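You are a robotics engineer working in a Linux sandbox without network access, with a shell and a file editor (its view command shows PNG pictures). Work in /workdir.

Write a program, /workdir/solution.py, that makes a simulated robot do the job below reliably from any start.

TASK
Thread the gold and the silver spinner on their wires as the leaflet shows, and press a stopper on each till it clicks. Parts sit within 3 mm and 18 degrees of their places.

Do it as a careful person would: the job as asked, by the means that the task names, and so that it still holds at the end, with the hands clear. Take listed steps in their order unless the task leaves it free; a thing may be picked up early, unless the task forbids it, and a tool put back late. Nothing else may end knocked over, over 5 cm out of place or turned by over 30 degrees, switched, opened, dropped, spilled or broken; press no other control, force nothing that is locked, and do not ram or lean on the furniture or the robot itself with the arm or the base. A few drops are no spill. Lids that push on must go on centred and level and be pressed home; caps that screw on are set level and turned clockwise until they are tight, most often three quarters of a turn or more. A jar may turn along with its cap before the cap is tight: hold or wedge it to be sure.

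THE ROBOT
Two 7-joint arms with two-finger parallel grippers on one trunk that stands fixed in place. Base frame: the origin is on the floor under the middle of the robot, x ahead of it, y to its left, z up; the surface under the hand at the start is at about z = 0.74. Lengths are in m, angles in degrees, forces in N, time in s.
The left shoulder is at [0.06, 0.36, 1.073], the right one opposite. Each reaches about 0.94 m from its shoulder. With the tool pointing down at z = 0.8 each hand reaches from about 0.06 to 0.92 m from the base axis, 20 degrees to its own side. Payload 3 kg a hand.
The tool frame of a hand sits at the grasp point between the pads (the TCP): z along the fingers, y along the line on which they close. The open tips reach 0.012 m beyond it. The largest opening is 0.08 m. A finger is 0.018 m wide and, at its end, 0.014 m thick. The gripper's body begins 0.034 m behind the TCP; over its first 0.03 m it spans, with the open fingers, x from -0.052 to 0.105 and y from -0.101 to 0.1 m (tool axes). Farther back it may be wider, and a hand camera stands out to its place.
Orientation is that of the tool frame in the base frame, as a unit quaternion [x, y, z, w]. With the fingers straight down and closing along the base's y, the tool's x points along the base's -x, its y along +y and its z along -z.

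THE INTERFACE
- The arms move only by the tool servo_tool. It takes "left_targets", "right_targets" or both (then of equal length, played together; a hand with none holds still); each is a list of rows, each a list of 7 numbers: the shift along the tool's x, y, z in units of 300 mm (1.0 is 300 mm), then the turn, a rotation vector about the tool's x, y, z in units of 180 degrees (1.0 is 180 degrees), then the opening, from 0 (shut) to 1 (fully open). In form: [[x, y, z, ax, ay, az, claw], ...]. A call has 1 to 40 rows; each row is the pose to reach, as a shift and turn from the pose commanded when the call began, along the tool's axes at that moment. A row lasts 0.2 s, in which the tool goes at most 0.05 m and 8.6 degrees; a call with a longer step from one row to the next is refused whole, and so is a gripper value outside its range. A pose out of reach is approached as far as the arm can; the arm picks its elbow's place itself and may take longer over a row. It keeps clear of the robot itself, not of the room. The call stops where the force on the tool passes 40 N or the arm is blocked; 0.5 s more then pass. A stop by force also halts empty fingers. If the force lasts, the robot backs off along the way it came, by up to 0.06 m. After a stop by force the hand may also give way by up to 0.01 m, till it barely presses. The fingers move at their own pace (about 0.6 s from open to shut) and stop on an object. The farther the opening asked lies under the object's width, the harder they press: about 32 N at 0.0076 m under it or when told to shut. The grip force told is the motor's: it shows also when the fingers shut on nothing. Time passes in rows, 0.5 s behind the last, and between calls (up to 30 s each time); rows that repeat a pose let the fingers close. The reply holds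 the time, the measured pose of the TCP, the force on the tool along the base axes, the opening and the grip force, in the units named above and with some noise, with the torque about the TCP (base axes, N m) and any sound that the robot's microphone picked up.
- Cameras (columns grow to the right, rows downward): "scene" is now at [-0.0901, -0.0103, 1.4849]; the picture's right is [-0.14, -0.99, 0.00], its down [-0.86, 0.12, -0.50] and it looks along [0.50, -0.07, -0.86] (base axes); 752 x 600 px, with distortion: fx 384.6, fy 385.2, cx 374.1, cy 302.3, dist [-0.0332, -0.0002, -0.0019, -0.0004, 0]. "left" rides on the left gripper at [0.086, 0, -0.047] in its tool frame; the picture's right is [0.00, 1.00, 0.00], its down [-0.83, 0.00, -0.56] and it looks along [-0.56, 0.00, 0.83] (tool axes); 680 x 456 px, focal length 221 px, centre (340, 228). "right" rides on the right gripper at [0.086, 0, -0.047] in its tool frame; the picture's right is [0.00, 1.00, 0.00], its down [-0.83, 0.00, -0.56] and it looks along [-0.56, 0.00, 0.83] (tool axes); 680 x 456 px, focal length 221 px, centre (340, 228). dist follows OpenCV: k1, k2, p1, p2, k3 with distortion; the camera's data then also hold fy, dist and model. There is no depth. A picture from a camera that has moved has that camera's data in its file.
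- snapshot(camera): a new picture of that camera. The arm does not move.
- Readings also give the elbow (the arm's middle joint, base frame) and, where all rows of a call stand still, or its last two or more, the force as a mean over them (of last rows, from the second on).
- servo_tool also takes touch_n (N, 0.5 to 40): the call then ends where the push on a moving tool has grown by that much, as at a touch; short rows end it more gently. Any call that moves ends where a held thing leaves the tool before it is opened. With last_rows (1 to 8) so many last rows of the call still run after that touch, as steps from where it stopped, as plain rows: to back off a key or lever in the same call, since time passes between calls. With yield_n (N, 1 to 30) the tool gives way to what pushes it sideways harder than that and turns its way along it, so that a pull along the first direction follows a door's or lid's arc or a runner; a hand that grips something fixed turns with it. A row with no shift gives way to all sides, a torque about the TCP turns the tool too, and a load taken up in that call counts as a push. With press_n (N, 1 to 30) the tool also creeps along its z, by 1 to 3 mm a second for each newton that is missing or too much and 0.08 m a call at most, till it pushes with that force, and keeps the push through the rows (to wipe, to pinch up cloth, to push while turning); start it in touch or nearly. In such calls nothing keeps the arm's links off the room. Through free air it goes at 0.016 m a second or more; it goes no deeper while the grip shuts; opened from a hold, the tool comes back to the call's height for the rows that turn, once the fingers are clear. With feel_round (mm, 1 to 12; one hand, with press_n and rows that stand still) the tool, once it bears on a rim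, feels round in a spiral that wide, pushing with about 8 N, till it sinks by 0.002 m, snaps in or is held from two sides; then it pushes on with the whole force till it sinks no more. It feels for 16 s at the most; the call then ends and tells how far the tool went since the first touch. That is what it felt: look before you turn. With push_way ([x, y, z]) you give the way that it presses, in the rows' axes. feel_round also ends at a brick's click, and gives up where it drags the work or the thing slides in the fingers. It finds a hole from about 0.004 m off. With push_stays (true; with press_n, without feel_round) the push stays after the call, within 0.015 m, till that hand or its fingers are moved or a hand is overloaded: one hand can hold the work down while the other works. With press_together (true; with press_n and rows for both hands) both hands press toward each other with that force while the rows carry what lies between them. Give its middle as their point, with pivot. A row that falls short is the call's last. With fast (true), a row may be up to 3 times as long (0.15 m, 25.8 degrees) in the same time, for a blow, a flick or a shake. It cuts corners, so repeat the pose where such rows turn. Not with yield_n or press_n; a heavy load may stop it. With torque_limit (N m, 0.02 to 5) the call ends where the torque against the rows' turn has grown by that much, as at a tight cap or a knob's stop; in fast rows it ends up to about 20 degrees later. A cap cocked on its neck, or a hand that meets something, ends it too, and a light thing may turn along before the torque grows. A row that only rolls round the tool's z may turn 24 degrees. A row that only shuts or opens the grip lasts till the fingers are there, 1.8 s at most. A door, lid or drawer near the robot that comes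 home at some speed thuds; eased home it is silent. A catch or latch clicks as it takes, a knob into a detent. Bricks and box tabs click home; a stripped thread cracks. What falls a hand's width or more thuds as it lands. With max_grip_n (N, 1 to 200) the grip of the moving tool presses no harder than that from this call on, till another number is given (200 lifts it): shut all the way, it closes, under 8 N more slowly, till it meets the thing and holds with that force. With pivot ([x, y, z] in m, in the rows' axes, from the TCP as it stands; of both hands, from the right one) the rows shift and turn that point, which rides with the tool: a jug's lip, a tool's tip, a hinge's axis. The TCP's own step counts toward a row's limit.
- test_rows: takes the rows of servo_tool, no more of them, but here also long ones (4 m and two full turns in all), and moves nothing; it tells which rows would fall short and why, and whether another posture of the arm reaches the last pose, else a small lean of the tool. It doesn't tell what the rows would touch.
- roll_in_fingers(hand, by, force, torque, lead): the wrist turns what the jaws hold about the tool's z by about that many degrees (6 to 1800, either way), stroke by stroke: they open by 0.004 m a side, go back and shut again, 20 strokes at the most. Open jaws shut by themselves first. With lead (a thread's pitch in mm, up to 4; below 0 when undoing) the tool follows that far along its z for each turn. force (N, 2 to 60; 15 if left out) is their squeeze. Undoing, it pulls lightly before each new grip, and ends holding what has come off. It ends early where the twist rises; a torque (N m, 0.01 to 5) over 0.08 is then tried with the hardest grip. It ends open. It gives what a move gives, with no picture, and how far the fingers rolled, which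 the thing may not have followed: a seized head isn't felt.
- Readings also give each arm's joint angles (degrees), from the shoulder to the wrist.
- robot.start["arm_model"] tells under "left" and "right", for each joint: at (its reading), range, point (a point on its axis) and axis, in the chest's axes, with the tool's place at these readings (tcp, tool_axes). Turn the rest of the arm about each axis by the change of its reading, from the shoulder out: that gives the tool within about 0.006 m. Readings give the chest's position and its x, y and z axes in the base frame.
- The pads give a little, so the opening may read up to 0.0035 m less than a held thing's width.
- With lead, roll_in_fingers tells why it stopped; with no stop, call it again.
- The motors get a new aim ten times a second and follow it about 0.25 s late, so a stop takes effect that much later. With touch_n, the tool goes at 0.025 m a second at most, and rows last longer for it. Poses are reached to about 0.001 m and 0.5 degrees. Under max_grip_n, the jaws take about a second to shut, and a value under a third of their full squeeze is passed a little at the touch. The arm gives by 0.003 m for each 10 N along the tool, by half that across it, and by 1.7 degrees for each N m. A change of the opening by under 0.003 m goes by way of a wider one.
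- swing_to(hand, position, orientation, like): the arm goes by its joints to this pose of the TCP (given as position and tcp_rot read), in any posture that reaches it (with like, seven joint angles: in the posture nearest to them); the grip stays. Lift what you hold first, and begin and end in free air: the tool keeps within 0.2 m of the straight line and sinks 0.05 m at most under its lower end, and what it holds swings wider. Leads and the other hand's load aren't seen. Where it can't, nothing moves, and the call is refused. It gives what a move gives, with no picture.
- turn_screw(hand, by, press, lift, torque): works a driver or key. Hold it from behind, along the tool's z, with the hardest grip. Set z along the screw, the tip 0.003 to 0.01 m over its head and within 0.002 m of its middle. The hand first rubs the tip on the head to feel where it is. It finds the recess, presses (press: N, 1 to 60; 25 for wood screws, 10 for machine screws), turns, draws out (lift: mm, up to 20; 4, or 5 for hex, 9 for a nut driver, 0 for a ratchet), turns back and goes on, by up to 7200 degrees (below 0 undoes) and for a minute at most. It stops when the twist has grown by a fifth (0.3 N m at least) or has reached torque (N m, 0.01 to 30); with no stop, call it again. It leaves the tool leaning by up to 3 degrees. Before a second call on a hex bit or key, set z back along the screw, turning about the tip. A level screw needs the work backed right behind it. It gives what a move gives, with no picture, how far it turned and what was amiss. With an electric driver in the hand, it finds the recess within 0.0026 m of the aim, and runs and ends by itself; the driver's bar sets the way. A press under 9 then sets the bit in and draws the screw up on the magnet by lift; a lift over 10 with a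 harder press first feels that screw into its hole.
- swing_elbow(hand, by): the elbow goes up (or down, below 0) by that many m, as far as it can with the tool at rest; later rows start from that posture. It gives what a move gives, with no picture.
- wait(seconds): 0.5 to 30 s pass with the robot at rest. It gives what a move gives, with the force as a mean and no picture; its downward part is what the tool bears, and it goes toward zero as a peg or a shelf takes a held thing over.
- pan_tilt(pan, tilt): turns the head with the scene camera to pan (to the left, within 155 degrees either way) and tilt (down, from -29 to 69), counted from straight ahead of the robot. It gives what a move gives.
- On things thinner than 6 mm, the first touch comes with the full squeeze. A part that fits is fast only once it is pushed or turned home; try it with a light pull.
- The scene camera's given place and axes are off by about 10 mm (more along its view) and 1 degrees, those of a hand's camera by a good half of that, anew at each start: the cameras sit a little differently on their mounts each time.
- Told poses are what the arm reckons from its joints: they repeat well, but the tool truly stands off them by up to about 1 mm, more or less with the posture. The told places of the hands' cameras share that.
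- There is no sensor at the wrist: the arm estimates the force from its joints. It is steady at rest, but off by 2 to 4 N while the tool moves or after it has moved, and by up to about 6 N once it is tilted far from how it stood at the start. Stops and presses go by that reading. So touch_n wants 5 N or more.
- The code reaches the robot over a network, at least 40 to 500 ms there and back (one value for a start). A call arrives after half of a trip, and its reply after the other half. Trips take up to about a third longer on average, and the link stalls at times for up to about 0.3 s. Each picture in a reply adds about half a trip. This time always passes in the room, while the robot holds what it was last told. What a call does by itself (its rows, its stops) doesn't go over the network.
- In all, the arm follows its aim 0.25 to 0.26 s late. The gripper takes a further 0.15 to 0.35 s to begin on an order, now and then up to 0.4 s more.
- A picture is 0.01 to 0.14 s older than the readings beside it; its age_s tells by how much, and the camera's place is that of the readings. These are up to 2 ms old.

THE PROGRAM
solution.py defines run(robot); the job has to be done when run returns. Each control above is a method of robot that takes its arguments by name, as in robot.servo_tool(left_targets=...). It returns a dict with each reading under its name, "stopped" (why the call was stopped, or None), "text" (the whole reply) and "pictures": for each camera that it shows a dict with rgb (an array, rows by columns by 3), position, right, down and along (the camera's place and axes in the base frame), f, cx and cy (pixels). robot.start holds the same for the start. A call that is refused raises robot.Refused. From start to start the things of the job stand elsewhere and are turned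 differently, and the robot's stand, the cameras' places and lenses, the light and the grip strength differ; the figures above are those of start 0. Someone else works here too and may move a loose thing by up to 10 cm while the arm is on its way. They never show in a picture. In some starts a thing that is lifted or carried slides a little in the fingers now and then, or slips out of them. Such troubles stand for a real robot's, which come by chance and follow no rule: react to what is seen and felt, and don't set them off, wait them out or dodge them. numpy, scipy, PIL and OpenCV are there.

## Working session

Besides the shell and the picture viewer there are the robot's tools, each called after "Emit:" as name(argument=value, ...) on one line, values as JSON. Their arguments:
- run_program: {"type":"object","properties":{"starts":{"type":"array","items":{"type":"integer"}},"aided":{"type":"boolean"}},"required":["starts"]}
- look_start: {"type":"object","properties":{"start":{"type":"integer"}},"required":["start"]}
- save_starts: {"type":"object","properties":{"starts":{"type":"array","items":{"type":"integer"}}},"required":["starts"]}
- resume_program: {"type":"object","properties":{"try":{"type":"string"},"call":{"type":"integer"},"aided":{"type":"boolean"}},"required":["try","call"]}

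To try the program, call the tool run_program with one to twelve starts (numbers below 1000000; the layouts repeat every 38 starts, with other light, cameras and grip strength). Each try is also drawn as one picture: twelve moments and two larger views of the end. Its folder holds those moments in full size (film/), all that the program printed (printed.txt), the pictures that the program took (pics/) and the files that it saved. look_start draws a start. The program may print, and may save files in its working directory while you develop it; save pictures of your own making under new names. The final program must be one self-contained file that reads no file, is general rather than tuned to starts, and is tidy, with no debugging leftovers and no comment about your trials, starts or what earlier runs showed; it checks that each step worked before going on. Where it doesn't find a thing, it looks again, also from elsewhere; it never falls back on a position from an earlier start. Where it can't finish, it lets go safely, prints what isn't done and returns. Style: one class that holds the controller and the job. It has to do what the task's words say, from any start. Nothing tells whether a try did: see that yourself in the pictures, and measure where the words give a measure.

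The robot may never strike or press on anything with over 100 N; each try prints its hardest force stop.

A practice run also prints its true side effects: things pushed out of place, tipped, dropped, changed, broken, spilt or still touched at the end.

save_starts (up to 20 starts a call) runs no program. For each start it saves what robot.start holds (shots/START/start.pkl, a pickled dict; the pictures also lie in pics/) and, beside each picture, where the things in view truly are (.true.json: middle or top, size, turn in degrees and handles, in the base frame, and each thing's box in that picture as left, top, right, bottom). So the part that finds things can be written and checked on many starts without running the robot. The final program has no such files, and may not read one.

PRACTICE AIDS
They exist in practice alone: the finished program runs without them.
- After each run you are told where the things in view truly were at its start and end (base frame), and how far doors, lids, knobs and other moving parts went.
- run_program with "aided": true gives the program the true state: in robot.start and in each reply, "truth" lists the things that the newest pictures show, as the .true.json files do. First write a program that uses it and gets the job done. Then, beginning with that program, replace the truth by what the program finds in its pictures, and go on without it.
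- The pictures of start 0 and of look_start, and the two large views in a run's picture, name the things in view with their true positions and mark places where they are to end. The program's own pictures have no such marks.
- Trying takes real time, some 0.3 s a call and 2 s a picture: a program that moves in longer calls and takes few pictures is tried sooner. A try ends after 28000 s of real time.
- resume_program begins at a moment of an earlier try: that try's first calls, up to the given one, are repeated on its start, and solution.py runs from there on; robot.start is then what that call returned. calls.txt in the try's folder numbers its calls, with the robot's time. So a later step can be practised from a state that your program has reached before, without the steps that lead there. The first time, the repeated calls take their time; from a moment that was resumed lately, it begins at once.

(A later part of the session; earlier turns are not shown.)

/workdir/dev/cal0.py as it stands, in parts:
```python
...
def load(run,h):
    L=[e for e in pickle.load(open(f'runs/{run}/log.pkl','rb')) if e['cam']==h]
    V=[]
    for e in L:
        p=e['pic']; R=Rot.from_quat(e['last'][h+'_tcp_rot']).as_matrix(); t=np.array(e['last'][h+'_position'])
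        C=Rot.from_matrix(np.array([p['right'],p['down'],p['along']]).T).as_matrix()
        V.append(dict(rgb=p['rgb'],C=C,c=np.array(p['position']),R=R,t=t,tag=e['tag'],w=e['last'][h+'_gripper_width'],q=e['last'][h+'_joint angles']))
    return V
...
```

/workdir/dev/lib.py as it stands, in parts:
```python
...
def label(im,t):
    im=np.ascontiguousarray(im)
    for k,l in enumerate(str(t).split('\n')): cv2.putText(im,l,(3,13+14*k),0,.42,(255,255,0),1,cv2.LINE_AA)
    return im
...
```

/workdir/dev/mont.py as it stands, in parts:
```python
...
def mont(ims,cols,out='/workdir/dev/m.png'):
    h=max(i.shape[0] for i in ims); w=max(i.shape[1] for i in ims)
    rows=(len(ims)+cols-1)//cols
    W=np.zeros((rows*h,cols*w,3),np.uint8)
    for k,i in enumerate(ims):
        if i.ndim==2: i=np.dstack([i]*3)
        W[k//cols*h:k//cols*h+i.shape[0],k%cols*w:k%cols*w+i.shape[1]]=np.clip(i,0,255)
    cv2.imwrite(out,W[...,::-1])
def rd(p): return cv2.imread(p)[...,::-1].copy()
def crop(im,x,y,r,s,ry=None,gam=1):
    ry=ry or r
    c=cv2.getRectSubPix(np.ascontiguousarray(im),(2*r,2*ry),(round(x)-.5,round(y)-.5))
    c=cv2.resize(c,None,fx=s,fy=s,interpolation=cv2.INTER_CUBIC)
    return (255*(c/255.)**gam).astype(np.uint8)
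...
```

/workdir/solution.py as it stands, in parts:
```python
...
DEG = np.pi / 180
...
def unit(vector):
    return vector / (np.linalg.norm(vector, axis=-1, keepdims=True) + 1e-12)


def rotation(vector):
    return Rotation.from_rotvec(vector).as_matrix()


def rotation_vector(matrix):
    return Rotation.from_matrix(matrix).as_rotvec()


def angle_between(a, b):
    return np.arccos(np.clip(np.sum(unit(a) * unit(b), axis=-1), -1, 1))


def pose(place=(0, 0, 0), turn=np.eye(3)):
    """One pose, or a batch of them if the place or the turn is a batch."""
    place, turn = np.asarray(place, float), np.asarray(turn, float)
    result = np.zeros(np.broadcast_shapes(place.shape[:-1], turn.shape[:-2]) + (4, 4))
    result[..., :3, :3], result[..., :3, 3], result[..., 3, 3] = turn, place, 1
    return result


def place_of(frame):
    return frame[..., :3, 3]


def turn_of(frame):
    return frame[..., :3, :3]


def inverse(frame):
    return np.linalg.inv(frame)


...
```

```bash
cd /workdir && cat dev/lib.py dev/mont.py dev/truth.py dev/cal0.py dev/exp1.py
```

```text
import sys,glob,pickle,time,os
sys.path.insert(0,'/workdir/dev')
from mont import *
from truth import truth
for f in sorted(glob.glob('/workdir/src/[0-8]*.py')): exec(compile(open(f).read(),f,'exec'))
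np.set_printoptions(precision=2,suppress=True,linewidth=200)
def draw(view,items,centre=None,r=40,s=5,gam=.65,ry=None):
    ry=ry or r
    if centre is None: centre=place_of(items[0][1])
    c=np.rint(np.clip(project(view,centre)[0],-500,1500))
    im=np.ascontiguousarray(crop(view.rgb,c[0],c[1],r,s,ry,gam=gam))
    for (form,P),col in zip(items,[(0,255,0),(0,200,255),(255,255,0)]*9):
        m=match(form,P[None],view,.8); px=project(view,m.points[0])[0]
        for q,sh,su in zip(px,m.shown[0],m.support[0]):
            if sh: cv2.circle(im,tuple(np.rint(((q-c+[r,ry]+.5)*s-.5)*16).astype(int).tolist()),20,col if su>.3 else (255,0,0),-1,cv2.LINE_AA,4)
    return im
def label(im,t):
    im=np.ascontiguousarray(im)
    for k,l in enumerate(str(t).split('\n')): cv2.putText(im,l,(3,13+14*k),0,.42,(255,255,0),1,cv2.LINE_AA)
    return im
def mk(rgb,cam):
    h=np.ones((456,680),bool); h[3:-3,3:-3]=0
    return Record(rgb=rgb,camera=cam,f=220.8,centre=np.array([339.5,227.5]),hidden=h,edges=None)
def fit_dims(maker,q,groups,sd,slack=[.01]*3+[.3]*3,widths=(2,2,1.5,1.5,1,1,.8,.8,.7,.7)):
    """groups: list of [pose, views]"""
    q=np.array(q,float); q0=q.copy(); n=len(q); sd=np.broadcast_to(sd,n)
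    for wd in widths:
        H=np.diag(1/sd**2); b=-(q-q0)/sd**2; keep=[]
        f=maker(q); fs=[maker(q+d*1e-3) for d in np.eye(n)]
        for g in groups:
            A=[]
            for v in g[1]:
                m=match(f,g[0][None],v,wd); p=m.pull[0]; pts=m.points[0]
                Jq=np.array([((outline(k,g[0][None],place_of(v.camera))[0][0]-pts)*p*1e3).sum(1) for k in fs]).T
                A.append(np.c_[p,np.cross(pts-place_of(g[0]),p),Jq,m.miss[0]]*m.support[0][:,None]**.5)
            A=np.vstack(A); N=A.T@A; Pi=np.linalg.inv(N[:6,:6]+np.diag(1/np.maximum(g[2] if len(g)>2 else slack,1e-6)**2))
            S=N[6:,6:]-N[6:,:6]@Pi@N[:6,6:]; H+=S[:-1,:-1]; b+=S[:-1,-1]; keep.append((Pi,N))
        d=np.linalg.solve(H,b); q+=d
        for g,(Pi,N) in zip(groups,keep):
            s=Pi@(N[:6,-1]-N[:6,6:-1]@d); g[0]=pose(place_of(g[0])+s[:3],rotation(s[3:])@turn_of(g[0]))
    print('q',q,'sd',np.sqrt(np.diag(np.linalg.inv(H)))*.4)
    return q
def tilt(P): return angle_between(P[:3,2],Z)/DEG
import sys,cv2,numpy as np
def mont(ims,cols,out='/workdir/dev/m.png'):
    h=max(i.shape[0] for i in ims); w=max(i.shape[1] for i in ims)
    rows=(len(ims)+cols-1)//cols
    W=np.zeros((rows*h,cols*w,3),np.uint8)
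    for k,i in enumerate(ims):
        if i.ndim==2: i=np.dstack([i]*3)
        W[k//cols*h:k//cols*h+i.shape[0],k%cols*w:k%cols*w+i.shape[1]]=np.clip(i,0,255)
    cv2.imwrite(out,W[...,::-1])
def rd(p): return cv2.imread(p)[...,::-1].copy()
def crop(im,x,y,r,s,ry=None,gam=1):
    ry=ry or r
    c=cv2.getRectSubPix(np.ascontiguousarray(im),(2*r,2*ry),(round(x)-.5,round(y)-.5))
    c=cv2.resize(c,None,fx=s,fy=s,interpolation=cv2.INTER_CUBIC)
    return (255*(c/255.)**gam).astype(np.uint8)
if __name__=='__main__':
    mont([rd(p) for p in sys.argv[2:]],int(sys.argv[1]))
import json,glob
def truth(s):
    out=[]
    for c in ('scene','left','right'):
        for t in json.load(open(f'/workdir/shots/{s}/pics/000_{c}.true.json'))['things']:
            if not any(o['name']==t['name'] and o.get('centre')==t.get('centre') for o in out): out.append(t)
    return out
import sys; sys.path.insert(0,'dev')
from mont import *; import pickle, itertools, time
from scipy.spatial.transform import Rotation as Rot
from scipy.optimize import least_squares
np.set_printoptions(precision=2,suppress=True,linewidth=200)
def load(run,h):
    L=[e for e in pickle.load(open(f'runs/{run}/log.pkl','rb')) if e['cam']==h]
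    V=[]
    for e in L:
        p=e['pic']; R=Rot.from_quat(e['last'][h+'_tcp_rot']).as_matrix(); t=np.array(e['last'][h+'_position'])
        C=Rot.from_matrix(np.array([p['right'],p['down'],p['along']]).T).as_matrix()
        V.append(dict(rgb=p['rgb'],C=C,c=np.array(p['position']),R=R,t=t,tag=e['tag'],w=e['last'][h+'_gripper_width'],q=e['last'][h+'_joint angles']))
    return V
def calib(V,freef=False,verbose=True):
    sift=cv2.SIFT_create(contrastThreshold=0.02,enable_precise_upscale=True)
    mask=np.full((456,680),255,'u1'); mask[415:]=0
    for s in (-1,1): cv2.fillPoly(mask,[np.array([[340+s*65,270],[340+s*150,270],[340+s*320,430],[340+s*130,430],[340+s*65,365]])],0)
    F=[]
    for v in V:
        g=cv2.cvtColor(v['rgb'],cv2.COLOR_RGB2GRAY); g=(255*(g/255.)**.6).astype('u1')
        k,d=sift.detectAndCompute(g,mask); F.append((np.array([q.pt for q in k])-[339.5,227.5],d,np.array([q.size for q in k])))
    I=[];A=[];B=[]
    for i,j in itertools.combinations(range(len(V)),2):
        for m,n in cv2.BFMatcher().knnMatch(F[i][1],F[j][1],k=2):
            if m.distance<.75*n.distance and F[i][2][m.queryIdx]<8: I.append((i,j));A.append(F[i][0][m.queryIdx]);B.append(F[j][0][m.trainIdx])
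    I=np.array(I);A=np.array(A);B=np.array(B)
    C=np.array([v['C'] for v in V]); c=np.array([v['c'] for v in V])
    def res(x):
        f=220.8+(x[6] if freef else 0)
        C2=C@Rot.from_rotvec(x[3:6],degrees=True).as_matrix(); c2=c+C@x[:3]*1e-3
        a=np.einsum('nij,nj->ni',C2[I[:,0]],np.c_[A/f,np.ones(len(A))]); b=np.einsum('nij,nj->ni',C2[I[:,1]],np.c_[B/f,np.ones(len(A))])
        t=c2[I[:,1]]-c2[I[:,0]]
        la=np.einsum('nji,nj->ni',C2[I[:,0]],np.cross(t,b)); lb=np.einsum('nji,nj->ni',C2[I[:,1]],np.cross(t,a))
        return f*(a*np.cross(t,b)).sum(1)/np.sqrt((la[:,:2]**2).sum(1)+(lb[:,:2]**2).sum(1))
    x=np.zeros(7 if freef else 6)
    for sc in (3,1,.3):
        r=least_squares(res,x,loss='cauchy',f_scale=sc); x=r.x
    e=res(x); ok=abs(e)<1
    sd=np.sqrt(np.diag(np.linalg.inv(r.jac.T@r.jac)))*e[ok].std()
    Rt=Rot.from_matrix([v['R'].T@v['C'] for v in V]).mean().as_matrix(); pt=np.mean([v['R'].T@(v['c']-v['t']) for v in V],0)
    P=pt+Rt@x[:3]*1e-3; M=Rt@Rot.from_rotvec(x[3:6],degrees=True).as_matrix()
    if verbose: print(len(V),ok.sum(),'rms %.2f'%e[ok].std(),x,'sd',sd,'cam in tool',P*1e3)
    return x,P,M
if __name__=='__main__':
  for s in (0,6,8,29):
    for h in ('right','left'):
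        V=load(f'006_start{s}',h)[:11]; print(s,h)
        calib(V,True); calib(V); calib(V[:7]); calib(V[4:11])
def bead(r,h): return shape(mouth(h)+mouth(-h),ball=r-.25)
STOP=shape(ring(4.1,6.5,(45,90),14)+ring(6,4.4,(0,45),18)+ring(6,-6,(0,-90),18),flank([(6,-5),(6,4)],1.5))
def upright(yaw,pitch=0): return rotation(Z*yaw*DEG)@np.diag([-1.,1,-1])@rotation(Y*pitch*DEG)
import sys,pickle
np.set_printoptions(precision=2,suppress=True,linewidth=200)
class E:
    def __init__(s,robot): s.r=robot; s.last=robot.start; s.op={'left':.08,'right':.08}; s.log=[]; s.h='right'
    def tool(s): return pose(s.last[s.h+'_position'],Rotation.from_quat(s.last[s.h+'_tcp_rot']).as_matrix())
    def move(s,G=None,op=None,step=.045,hold=0,say=None,**kw):
        T=s.tool(); G=T if G is None else G
        if op is not None: s.op[s.h]=op
        D=inverse(T)@G; d=place_of(D); rv=rotation_vector(turn_of(D))
        n=max(1,int(np.ceil(np.linalg.norm(d)/step)),int(np.ceil(np.linalg.norm(rv)/DEG/8.4)))
        rows=[[*map(float,d*k/n/.3),*map(float,rv*k/n/np.pi),s.op[s.h]/.08] for k in range(1,n+1)]
        s.last=L=s.r.servo_tool(**{s.h+'_targets':rows+rows[-1:]*hold},**kw)
        if say or L['stopped']: print(say,'pos',place_of(s.tool())*1e3,'err',(place_of(s.tool())-place_of(G))*1e3,'w',L[s.h+'_gripper_width'],L[s.h+'_finger_force'],'F',L[s.h+'_wrist_force'],L['stopped'],{k:v for k,v in L.items() if not k.startswith(('left_','right_','chest','head','right joints','left joints')) and k not in('text','truth','pictures','stopped') or 'mean' in k},flush=True)
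    def by(s,d,**kw): s.move(shifted(s.tool(),np.array(d)*1e-3),**kw)
    def creep(s,G,**kw):
        for z in (.006,.003): s.move(shifted(G,Z*z))
        s.move(G,**kw)
    def look(s,tag):
        r=s.r.snapshot(camera=s.h); p=r['pictures'][s.h]; x=np.array([-0.16,6.05,2.35,0.18,0.03,0.02])
        h=np.ones((456,680),bool); h[3:-3,3:-3]=0
        cam=pose(p['position'],Rotation.from_matrix(np.array([p[k] for k in ('right','down','along')]).T).as_matrix())@pose(x[:3]*1e-3,rotation(x[3:]*DEG))
        s.log.append((tag,p['rgb'],cam,s.tool())); s.truth={t['name']:t for t in r['truth']}
        return Record(rgb=p['rgb'],camera=cam,f=220.8,centre=np.array([339.5,227.5]),hidden=h,edges=None)
    def pick(s,form,c,yaw,zg,grip=0):
        R=upright(yaw); c=np.array(c)
        s.move(pose([c[0],c[1],.93],R),op=.035); s.move(pose(c+[0,0,.04]-R[:,0]*.04,R)); a=s.look('a')
        s.move(pose(c+[0,0,.025],R)); b=s.look('b')
        P,sc=fit(form,pose(c),[a,b],[.003]*3+[0]*3,reach=5); print('part',place_of(P)*1e3,sc)
        s.creep(pose(place_of(P)-R@[.001,.0004,zg],R),say='down'); H=inverse(s.tool())@P
        s.move(op=grip,say='grip'); s.inhand(form,H,'gripped')
        s.by([0,0,20]); s.move(pose([c[0],c[1],.93],R),say='up'); s.inhand(form,H,'up'); return H
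    def inhand(s,form,H,tag):
        v=s.look(tag); T=s.tool(); a,sc=fit(form,T@H,[v],[.003,.003,0]+[0]*3); b,_=fit(form,T@H,[v],[.003]*3+[0]*3)
        print(tag,'prior',place_of(H)*1e3,'zfix',place_of(inverse(T)@a)*1e3,'free',place_of(inverse(T)@b)*1e3,'%.2f'%sc); return v
    def hover(s,form,H,half,yaw,off=(0,0)):
        R=upright(yaw)
        for k in range(2):
            tip=apply(s.J,[.055,0,.143]); G=pose(tip+Z*(half+.002)-R@place_of(H)+R@[off[0]*1e-3,off[1]*1e-3,0],R)
            if k==0:
                s.move(shifted(G,Z*.03)); s.move(shifted(G,Z*.01)); v=s.inhand(form,H,'hover')
                s.J,sc=fit(JIG,s.J,[v],[.003,.003,.0005,0,0,.02]); print('jig',place_of(s.J)*1e3,sc)
        s.creep(G,say='hover %s'%(off,),hold=2)
def run(robot):
    sys.stdout=open('out.txt','w'); s=E(robot)
    try:
        s.h='left'; s.move(pose([.45,.35,1.05],upright(0))); s.h='right'
        s.J=pose([.4547,-.0423,.7397],rotation(Z*-6.8*DEG))
        B=bead(8,7.4); H=s.pick(B,[.757,-.04,.7474],20,.006)
        for off in ((0,0),(1,0),(0,1.6),(-2.2,0),(0,0)):
            s.hover(B,H,.0074,20,off)
            for k in range(3): s.by([0,0,-3],step=.001,hold=2,touch_n=8,say='in')
            s.inhand(B,H,'in'); print(s.truth['green bead'],s.truth['spinner jig']['centre'])
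            s.by([0,0,12])
        s.by([0,0,-35],step=.003,touch_n=8,say='deep'); s.look('deep')
        s.by([3,0,0],step=.001,hold=2,say='side'); s.look('side'); print(s.truth['spinner jig']); s.by([-3,0,0],step=.001,hold=2,say='side')
        s.move(op=.035,say='open'); s.by([0,0,60]); s.look('done'); print(s.truth['green bead'])
        H=s.pick(STOP,[.754,-.103,.7465],20,.0068)
        s.hover(STOP,H,.0065,20)
        for k in range(11):
            s.by([0,0,-2],step=.001,hold=2,say='press')
            if k%2==0: s.inhand(STOP,H,'press')
            if s.last['stopped']: break
        s.move(op=.035,say='open'); s.by([0,0,30]); s.look('done'); print(s.r.snapshot(camera='right')['truth'])
        s.move(pose([.609,.069,.93],upright(90))); 
        for d,z in ((0,.8),(.04,.79),(.08,.79),(-.03,.77)):
            s.move(pose([.65,.069+d,z],upright(90))); s.look('body')
    finally:
        pickle.dump(s.log,open('log.pkl','wb')); sys.stdout.flush()
```

```bash
cd /workdir && cat > dev/v8.py <<'E'
exec(open('/workdir/dev/lib.py').read())
L=pickle.load(open('runs/008_start0/log.pkl','rb'))
print([(i,l[0]) for i,l in enumerate(L)])
ims=[label(crop(l[1],340,335,100,2,ry=70,gam=.65),'%d %s'%(i,l[0])) for i,l in enumerate(L) if i in (1,2,3,4,5,11,14,18,19,20,21,22,24,26,27,28)]
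mont(ims,4)
E
python dev/v8.py; tail -32 runs/008_start0/out.txt | cut -c1-260
```

```text
[(0, 'a'), (1, 'b'), (2, 'gripped'), (3, 'up'), (4, 'hover'), (5, 'in'), (6, 'hover'), (7, 'in'), (8, 'hover'), (9, 'in'), (10, 'hover'), (11, 'in'), (12, 'hover'), (13, 'in'), (14, 'deep'), (15, 'side'), (16, 'done'), (17, 'a'), (18, 'b'), (19, 'gripped'), (20, 'up'), (21, 'hover'), (22, 'press'), (23, 'press'), (24, 'press'), (25, 'press'), (26, 'press'), (27, 'press'), (28, 'done'), (29, 'body'), (30, 'body'), (31, 'body'), (32, 'body')]
{'name': 'spinner jig', 'centre': [0.456, -0.042, 0.811], 'size': [0.2, 0.075, 0.143], 'yaw': -7.0, 'tilt': 0, 'foot_top_z': [0.74, 0.883]}
side pos [511.5 -48.9 865.1] err [ 2.6 -0.4  0. ] w 0.0139 31.8 F [-0.3, 1.1, -0.3] None {'time_s': 94.4, 'left_mean force': [0.92, -0.57, 0.12], 'right_mean force': [-0.55, 1.6, -0.03]}
open pos [511.5 -48.9 865.1] err [0. 0. 0.] w 0.0349 0.0 F [0.1, 0.5, -0.3] None {'time_s': 95.8, 'left_mean force': [0.86, -0.54, 0.15], 'right_mean force': [-0.12, 0.85, -0.16]}
{'name': 'green bead', 'centre': [0.51, -0.048, 0.794], 'size': [0.016, 0.016, 0.015], 'yaw': -5.0, 'tilt': 0, 'foot_top_z': [0.787, 0.802]}
part [ 753.13 -102.76  746.43] 0.43636454352363246
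down pos [ 753.7 -103.3  753.1] err [-0.51 -0.5  -0.13] w 0.0349 0.1 F [-0.6, -0.1, -1.2] None {'time_s': 106.3}
grip pos [ 753.7 -103.3  752.9] err [ 0.   0.  -0.2] w 0.0108 31.7 F [-0.6, 0.3, -1.9] None {'time_s': 107.8, 'left_mean force': [-0.14, -0.81, 1.26], 'right_mean force': [-0.52, 0.45, -2.08]}
gripped prior [0.39 0.67 6.67] zfix [-1.27  0.3   6.68] free [-1.21  0.3   6.64] 0.45
up pos [ 753.9 -102.9  929.4] err [-0.1  0.1 -0.6] w 0.0108 32.1 F [-0.8, -1.6, -2.1] None {'time_s': 111.2}
up prior [0.39 0.67 6.67] zfix [-4.16  0.47  6.67] free [-2.79  0.45  5.74] 0.50
hover prior [0.39 0.67 6.67] zfix [-1.83  0.57  6.68] free [-2.86  0.58  7.36] 0.43
jig [454.66 -42.02 740.13] 0.6836029493786179
hover (0, 0) pos [510.1 -49.3 897.4] err [ 0.23 -0.29 -0.9 ] w 0.0108 31.4 F [2.0, -0.1, -0.9] None {'time_s': 120.5, 'left_mean force': [0.02, -1.26, 0.08], 'right_mean force': [1.45, 0.04, -0.98]}
press pos [510.  -49.3 896.1] err [-0.1  0.   0.7] w 0.0108 32.2 F [0.4, 0.2, -1.1] None {'time_s': 122.3, 'left_mean force': [-0.01, -1.12, 0.32], 'right_mean force': [0.44, 0.03, -0.99]}
press prior [0.39 0.67 6.67] zfix [-2.35  0.19  6.68] free [-3.25  0.21  7.26] 0.42
press pos [510.2 -49.2 894.1] err [0.2 0.1 0. ] w 0.0108 32.2 F [1.3, 0.0, -1.0] None {'time_s': 124.9, 'left_mean force': [0.07, -1.28, 0.46], 'right_mean force': [0.94, 0.16, -1.1]}
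press pos [510.3 -49.1 891.9] err [ 0.1  0.1 -0.2] w 0.0108 31.7 F [0.1, 0.3, -0.3] None {'time_s': 126.7, 'left_mean force': [0.06, -1.27, 0.65], 'right_mean force': [0.26, 0.54, -0.35]}
press prior [0.39 0.67 6.67] zfix [-1.83  0.35  6.68] free [-2.84  0.35  7.34] 0.47
press pos [510.3 -49.1 889.9] err [0. 0. 0.] w 0.0108 31.6 F [0.5, 0.4, -0.2] None {'time_s': 129.1, 'left_mean force': [0.03, -1.28, 0.76], 'right_mean force': [0.41, 0.18, -0.17]}
press pos [510.4 -49.1 887.9] err [0.1 0.  0. ] w 0.0108 32.4 F [0.2, 0.2, -0.4] None {'time_s': 130.9, 'left_mean force': [0.05, -1.07, 0.87], 'right_mean force': [0.29, 0.1, -0.2]}
press prior [0.39 0.67 6.67] zfix [-1.5   0.53  6.68] free [-2.9   0.55  7.62] 0.42
press pos [509.9 -48.9 886.8] err [-0.5  0.2  0.9] w 0.0108 32.1 F [0.2, 0.1, 2.7] None {'time_s': 133.1, 'left_mean force': [-0.11, -1.0, 0.97], 'right_mean force': [0.18, 0.1, 2.11], 'heard': 'snap'}
press pos [510.  -48.8 886.7] err [0.1 0.1 1.9] w 0.0108 31.9 F [-1.1, -1.0, 7.5] None {'time_s': 134.9, 'left_mean force': [-0.04, -1.0, 1.13], 'right_mean force': [-1.24, -1.19, 7.42]}
press prior [0.39 0.67 6.67] zfix [-1.96  0.52  6.69] free [-2.93  0.53  7.35] 0.45
press pos [510.1 -48.8 886.4] err [0.1 0.  1.7] w 0.0108 32.1 F [-2.2, -2.0, 8.9] None {'time_s': 137.5, 'left_mean force': [-0.16, -0.8, 1.24], 'right_mean force': [-1.31, -2.01, 8.62]}
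press pos [510.2 -48.8 886.3] err [0.1 0.  1.9] w 0.0108 32.0 F [-3.0, -2.9, 12.0] None {'time_s': 139.2, 'left_mean force': [-0.11, -0.78, 1.46], 'right_mean force': [-3.55, -3.36, 13.0]}
press prior [0.39 0.67 6.67] zfix [-2.15  0.71  6.7 ] free [-2.83  0.69  7.15] 0.46
press pos [510.5 -48.7 885.7] err [0.3 0.1 1.4] w 0.0108 32.4 F [-4.2, -3.3, 17.4] None {'time_s': 141.8, 'left_mean force': [-0.03, -0.8, 1.48], 'right_mean force': [-4.54, -3.32, 17.46]}
press pos [510.6 -48.6 885.2] err [0.1 0.1 1.5] w 0.0108 31.5 F [-5.4, -3.1, 19.2] None {'time_s': 143.5, 'left_mean force': [0.01, -0.57, 1.67], 'right_mean force': [-5.53, -2.92, 19.31]}
press prior [0.39 0.67 6.67] zfix [-3.47  0.4   6.71] free [-2.67  0.39  6.18] 0.46
open pos [510.7 -48.7 884.9] err [ 0.1 -0.1 -0.3] w 0.0349 0.0 F [0.7, 0.8, -0.2] None {'time_s': 146.2, 'left_mean force': [-0.07, -1.09, 1.84], 'right_mean force': [0.67, 0.89, -0.15], 'heard': 'pop'}
[{'name': 'spinner jig', 'centre': [0.456, -0.042, 0.811], 'size': [0.2, 0.075, 0.143], 'yaw': -7.0, 'tilt': 0, 'foot_top_z': [0.74, 0.883]}, {'name': 'red bead', 'centre': [0.781, 0.016, 0.747], 'size': [0.016, 0.016, 0.015], 'yaw': 127.0, 'tilt': 0, 'foot_to
```

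View /workdir/dev/m.png

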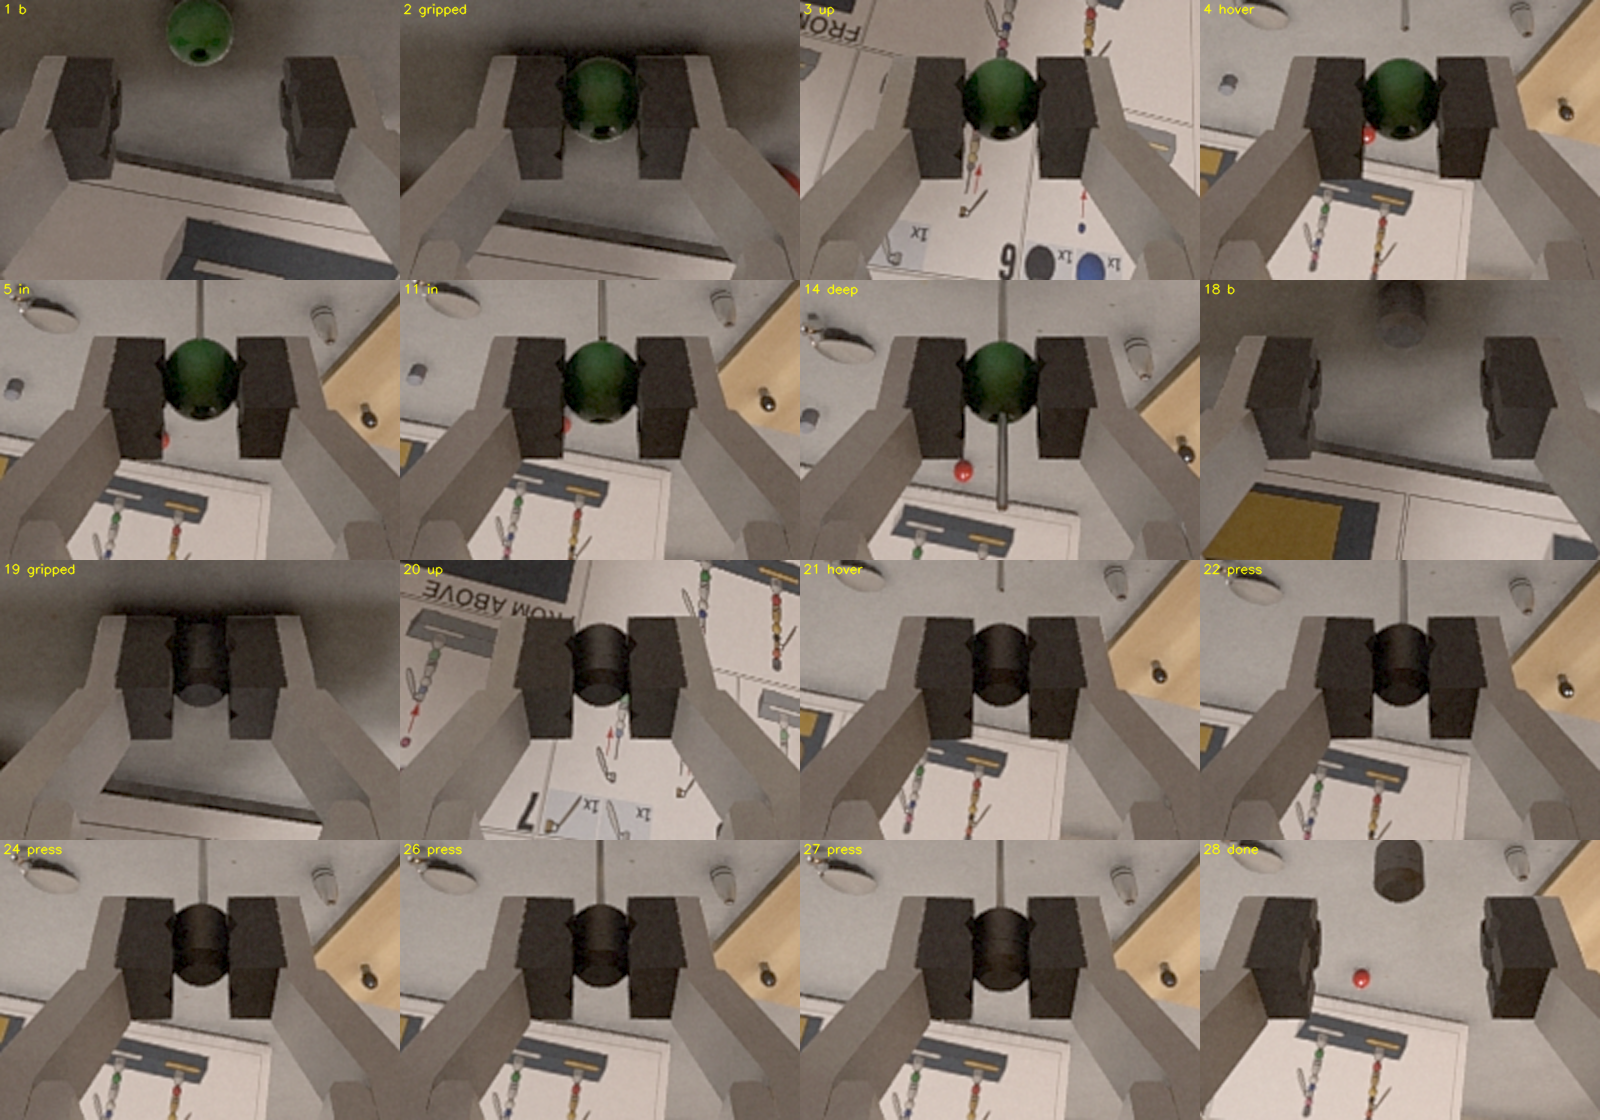

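View /workdir/start0/pics/000_scene.png

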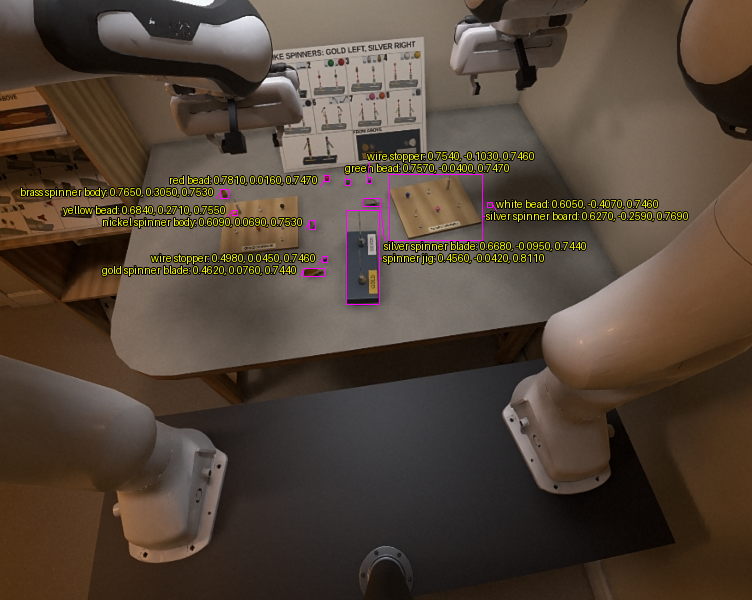

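```bash
cd /workdir && df -h . | tail -1; du -sh runs/*; ls runs/006_start0/pics | head -8; ls runs/006_start0/pics | wc -l; ls runs/008_start0/pics | wc -l; cat runs/008_start0/pics/$(ls runs/008_start0/pics | grep json | sed -n 5p); python - <<'E'
import sys; sys.path.insert(0,'dev')
from cal0 import *
for h in ('right','left'):
  for v in load('006_start0',h)[:7]:
    R=v['R']; yaw=np.degrees(np.arctan2(-R[0,1],R[1,1])); print(h,v['t'],'yaw %.0f pitch %.0f'%(yaw,np.degrees(np.arcsin(R[2,0]))),v['c'],v['q'])
S=pickle.load(open('shots/0/start.pkl','rb')); print(S['arm_model']['right'])
E
```

```text
/dev/vda        252G  1.9G   80G   3% /
1.4M	runs/002_start1
18M	runs/004_start0
22M	runs/005_start5
40M	runs/006_start0
39M	runs/006_start29
38M	runs/006_start6
38M	runs/006_start8
41M	runs/007_start22
38M	runs/007_start34
49M	runs/008_start0
000_left.json
000_left.png
000_right.json
000_right.png
000_scene.json
000_scene.png
003_right.json
003_right.png
58
74
{"position": [0.6751, -0.0691, 0.8189], "right": [-0.3432, 0.9392, -0.0015], "down": [0.7749, 0.284, 0.5646], "along": [0.5307, 0.1927, -0.8254], "f": 220.8, "cx": 340.0, "cy": 228.0, "age_s": 0.043}right [ 0.55 -0.46  0.98] yaw -0 pitch 20 [ 0.48 -0.46  1.05] [-3.9, 9.2, -6.8, 118.2, -2.5, 72.4, -9.5]
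right [ 0.68 -0.44  0.96] yaw 20 pitch 10 [ 0.61 -0.47  1.02] [-3.5, 24.7, -3.1, 99.5, -3.5, 64.9, -24.9]
right [ 0.66 -0.34  0.95] yaw 90 pitch 25 [ 0.66 -0.4   1.03] [4.4, 19.3, 3.8, 111.6, -31.5, 57.1, -63.0]
right [ 0.66 -0.16  0.96] yaw 60 pitch -10 [ 0.61 -0.24  0.99] [4.1, 18.7, 13.8, 113.3, 3.2, 41.4, -45.0]
right [ 0.64 -0.14  0.96] yaw -0 pitch 15 [ 0.57 -0.14  1.03] [15.2, 26.8, 4.8, 95.7, 3.0, 71.5, 18.7]
right [ 0.55 -0.16  0.96] yaw -50 pitch -0 [ 0.49 -0.09  1.01] [22.2, 5.1, 0.0, 130.0, -0.1, 44.6, 72.5]
right [ 0.52 -0.19  0.98] yaw 0 pitch 25 [ 0.46 -0.19  1.06] [16.1, 10.1, 1.5, 117.0, 7.1, 76.8, 14.2]
left [0.55 0.38 0.98] yaw -0 pitch 20 [0.49 0.38 1.05] [9.6, 8.1, -11.9, 120.0, 0.8, 72.1, -2.9]
left [0.68 0.36 0.96] yaw -20 pitch 10 [0.61 0.39 1.02] [8.3, 24.5, -8.4, 100.1, -0.1, 65.3, -19.7]
left [0.66 0.26 0.95] yaw -90 pitch 25 [0.66 0.32 1.03] [16.3, 21.9, -0.8, 107.4, -27.7, 60.8, -58.7]
left [0.66 0.08 0.96] yaw -60 pitch -10 [0.61 0.16 0.99] [18.0, 22.8, 6.6, 107.0, 4.6, 42.4, -39.0]
left [0.64 0.06 0.96] yaw 0 pitch 15 [0.57 0.06 1.03] [27.1, 32.4, -2.0, 86.7, 7.8, 74.3, 22.5]
left [0.55 0.08 0.96] yaw 50 pitch -0 [0.5  0.01 1.01] [38.5, 10.7, -8.9, 122.5, 2.1, 46.9, 78.6]
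left [0.52 0.11 0.98] yaw -0 pitch 25 [0.46 0.11 1.06] [28.6, 14.6, -4.1, 110.9, 11.6, 77.7, 19.3]
{'at': [2.41, -1.2, -0.91, 118.84, -0.03, 62.34, 1.49], 'range': [[-164.0, 164.0], [-99.0, 99.0], [-164.0, 164.0], [6.0, 174.0], [-164.0, 164.0], [-33.0, 179.0], [-209.0, 119.0]], 'point': [[0.06, -0.36, 0.0], [0.06, -0.36, 0.0], [0.0534, -0.3603, 0.3159], [0.1358, -0.3581, 0.3177], [0.5141, -0.3482, 0.2126], [0.5141, -0.3482, 0.2126], [0.6021, -0.3459, 0.1056]], 'axis': [[0.0, 0.0, 1.0], [-0.042, 0.9991, 0.0], [-0.021, -0.0009, 0.9998], [-0.0261, 0.9997, 0.0003], [0.8856, 0.0233, -0.4639], [-0.0264, 0.9997, -0.0002], [0.0003, -0.0002, -1.0]], 'slides': [False, False, False, False, False, False, False], 'tcp': [0.6022, -0.3459, 0.0056], 'tool_axes': [[-1.0, -0.0005, -0.0003], [-0.0005, 1.0, -0.0002], [0.0003, -0.0002, -1.0]]}
```

```bash
cd /workdir && python - <<'E'
import sys; sys.path.insert(0,'dev')
from mont import *
mont([cv2.resize(rd(f'shots/{s}/pics/000_scene.png')[:450],None,fx=.5,fy=.5,interpolation=cv2.INTER_AREA) for s in (3,7,11,16,21,25,29,33,36,12,19,30)],4)
E
```

```text
(no output)
```

View /workdir/dev/m.png

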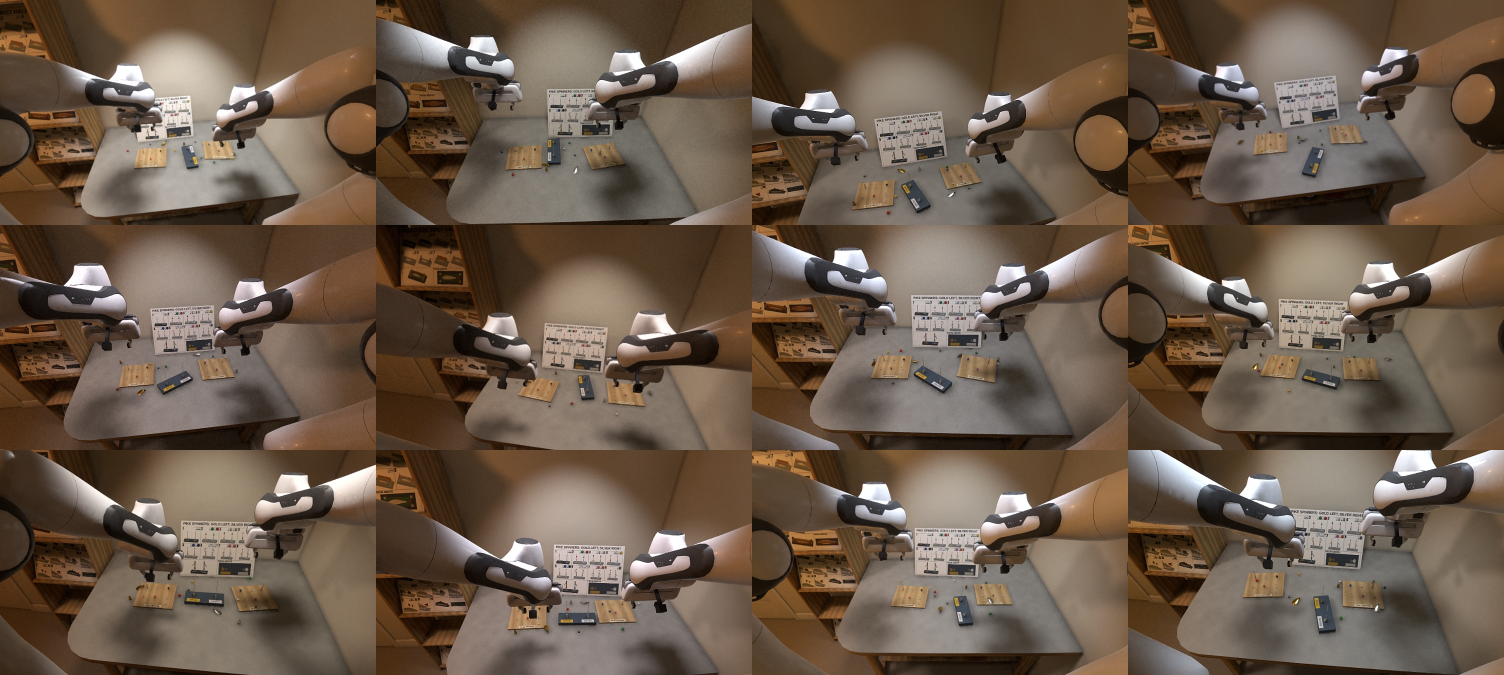

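```bash
cd /workdir && cat > src/40_arm.py <<'E'
# ---------------------------------------------------------------- the arms

SIDE = {"left": 1, "right": -1}
FINGERS_DOWN = np.diag([-1.0, 1.0, -1.0])


def attitude(yaw, pitch=0.0):
    """A tool turn, from degrees. At yaw 0 the camera is on the robot's side; pitch turns its gaze downward."""
    return rotation(np.multiply.outer(yaw, Z * DEG)) @ FINGERS_DOWN @ rotation(np.multiply.outer(pitch, Y * DEG))


def own_side(hand, x, y, z, yaw, pitch):
    """A tool pose given for the left hand, mirrored for the right one."""
    return pose([x, SIDE[hand] * y, z], attitude(SIDE[hand] * yaw, pitch))


def shoulder(hand):
    return np.array([0.06, 0.36 * SIDE[hand], 1.073])


def lean_and_yaw(hand, tool):
    """The tool's lean from straight down (a rotation vector), and its yaw within the wrist's range."""
    along = tool[:3, 2]
    lean = unit(np.cross(-Z, along)) * angle_between(-Z, along)
    across = rotation(-lean) @ tool[:3, 1]
    out = place_of(tool) - shoulder(hand)
    middle = np.arctan2(out[1], out[0]) - SIDE[hand] * 45 * DEG
    return lean, middle + (np.arctan2(-across[0], across[1]) - middle + np.pi) % (2 * np.pi) - np.pi


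def way(hand, start, goal, step=0.045):
    """Evenly spaced tool poses after start up to goal, turning the way that the wrist can go."""
    (lean0, yaw0), (lean1, yaw1) = lean_and_yaw(hand, start), lean_and_yaw(hand, goal)
    count = max(1, np.linalg.norm(place_of(goal) - place_of(start)) / step,
                (np.linalg.norm(lean1 - lean0) + abs(yaw1 - yaw0)) / (8.3 * DEG))
    share = np.linspace(0, 1, 1 + int(np.ceil(count)))[1:, None]
    return pose(place_of(start) + share * (place_of(goal) - place_of(start)),
                rotation(lean0 + share * (lean1 - lean0)) @ rotation((yaw0 + share * (yaw1 - yaw0)) * Z) @ FINGERS_DOWN)


def rows_for(start, poses, opening):
    steps = inverse(start) @ poses
    return np.column_stack([place_of(steps) / 0.3, rotation_vector(turn_of(steps)) / np.pi,
                            np.full(len(steps), opening / 0.08)]).tolist()


E
cat > dev/exp2.py <<'E'
import sys,pickle
np.set_printoptions(precision=2,suppress=True,linewidth=200)
PARK=(.36,.36,1.17,0,0)
SURVEY=[(.50,.20,1.10,0,10),(.52,.32,.95,0,25),(.68,.33,.93,-80,25),(.70,.30,.93,-10,10),(.68,.15,.94,-60,-10),(.70,.08,.93,0,15),(.55,.12,.94,50,0),(.50,.12,.96,0,30)]
class E:
    def __init__(s,robot): s.r=robot; s.last=robot.start; s.op={'left':.08,'right':.08}; s.log=[]; s.h='right'
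    def tool(s): return pose(s.last[s.h+'_position'],Rotation.from_quat(s.last[s.h+'_tcp_rot']).as_matrix())
    def move(s,G,op=None,step=.045,hold=0,**kw):
        if op is not None: s.op[s.h]=op
        rows=rows_for(s.tool(),way(s.h,s.tool(),G,step),s.op[s.h])
        s.last=L=s.r.servo_tool(**{s.h+'_targets':rows+rows[-1:]*hold},**kw)
        e=(place_of(s.tool())-place_of(G))*1e3
        if L['stopped'] or abs(e).max()>4: print('STOP',s.h,place_of(G),e,L['stopped'])
    def look(s,tag):
        p=s.r.snapshot(camera=s.h)['pictures'][s.h]
        cam=pose(p['position'],Rotation.from_matrix(np.array([p[k] for k in ('right','down','along')]).T).as_matrix())
        s.log.append((s.h,tag,p['rgb'],cam,s.tool(),s.last[s.h+'_gripper_width'],s.last[s.h+'_joint angles']))
def run(robot):
    s=E(robot)
    s.h='left'; s.move(own_side(s.h,*PARK))
    for s.h in ('right','left'):
        for p in SURVEY: s.move(own_side(s.h,*p)); s.look('survey')
        if s.h=='right': s.move(own_side(s.h,*PARK))
    pickle.dump(s.log,open('log.pkl','wb'))
E
cat src/[0-4]*.py dev/exp2.py > solution.py
```

```text
(no output)
```

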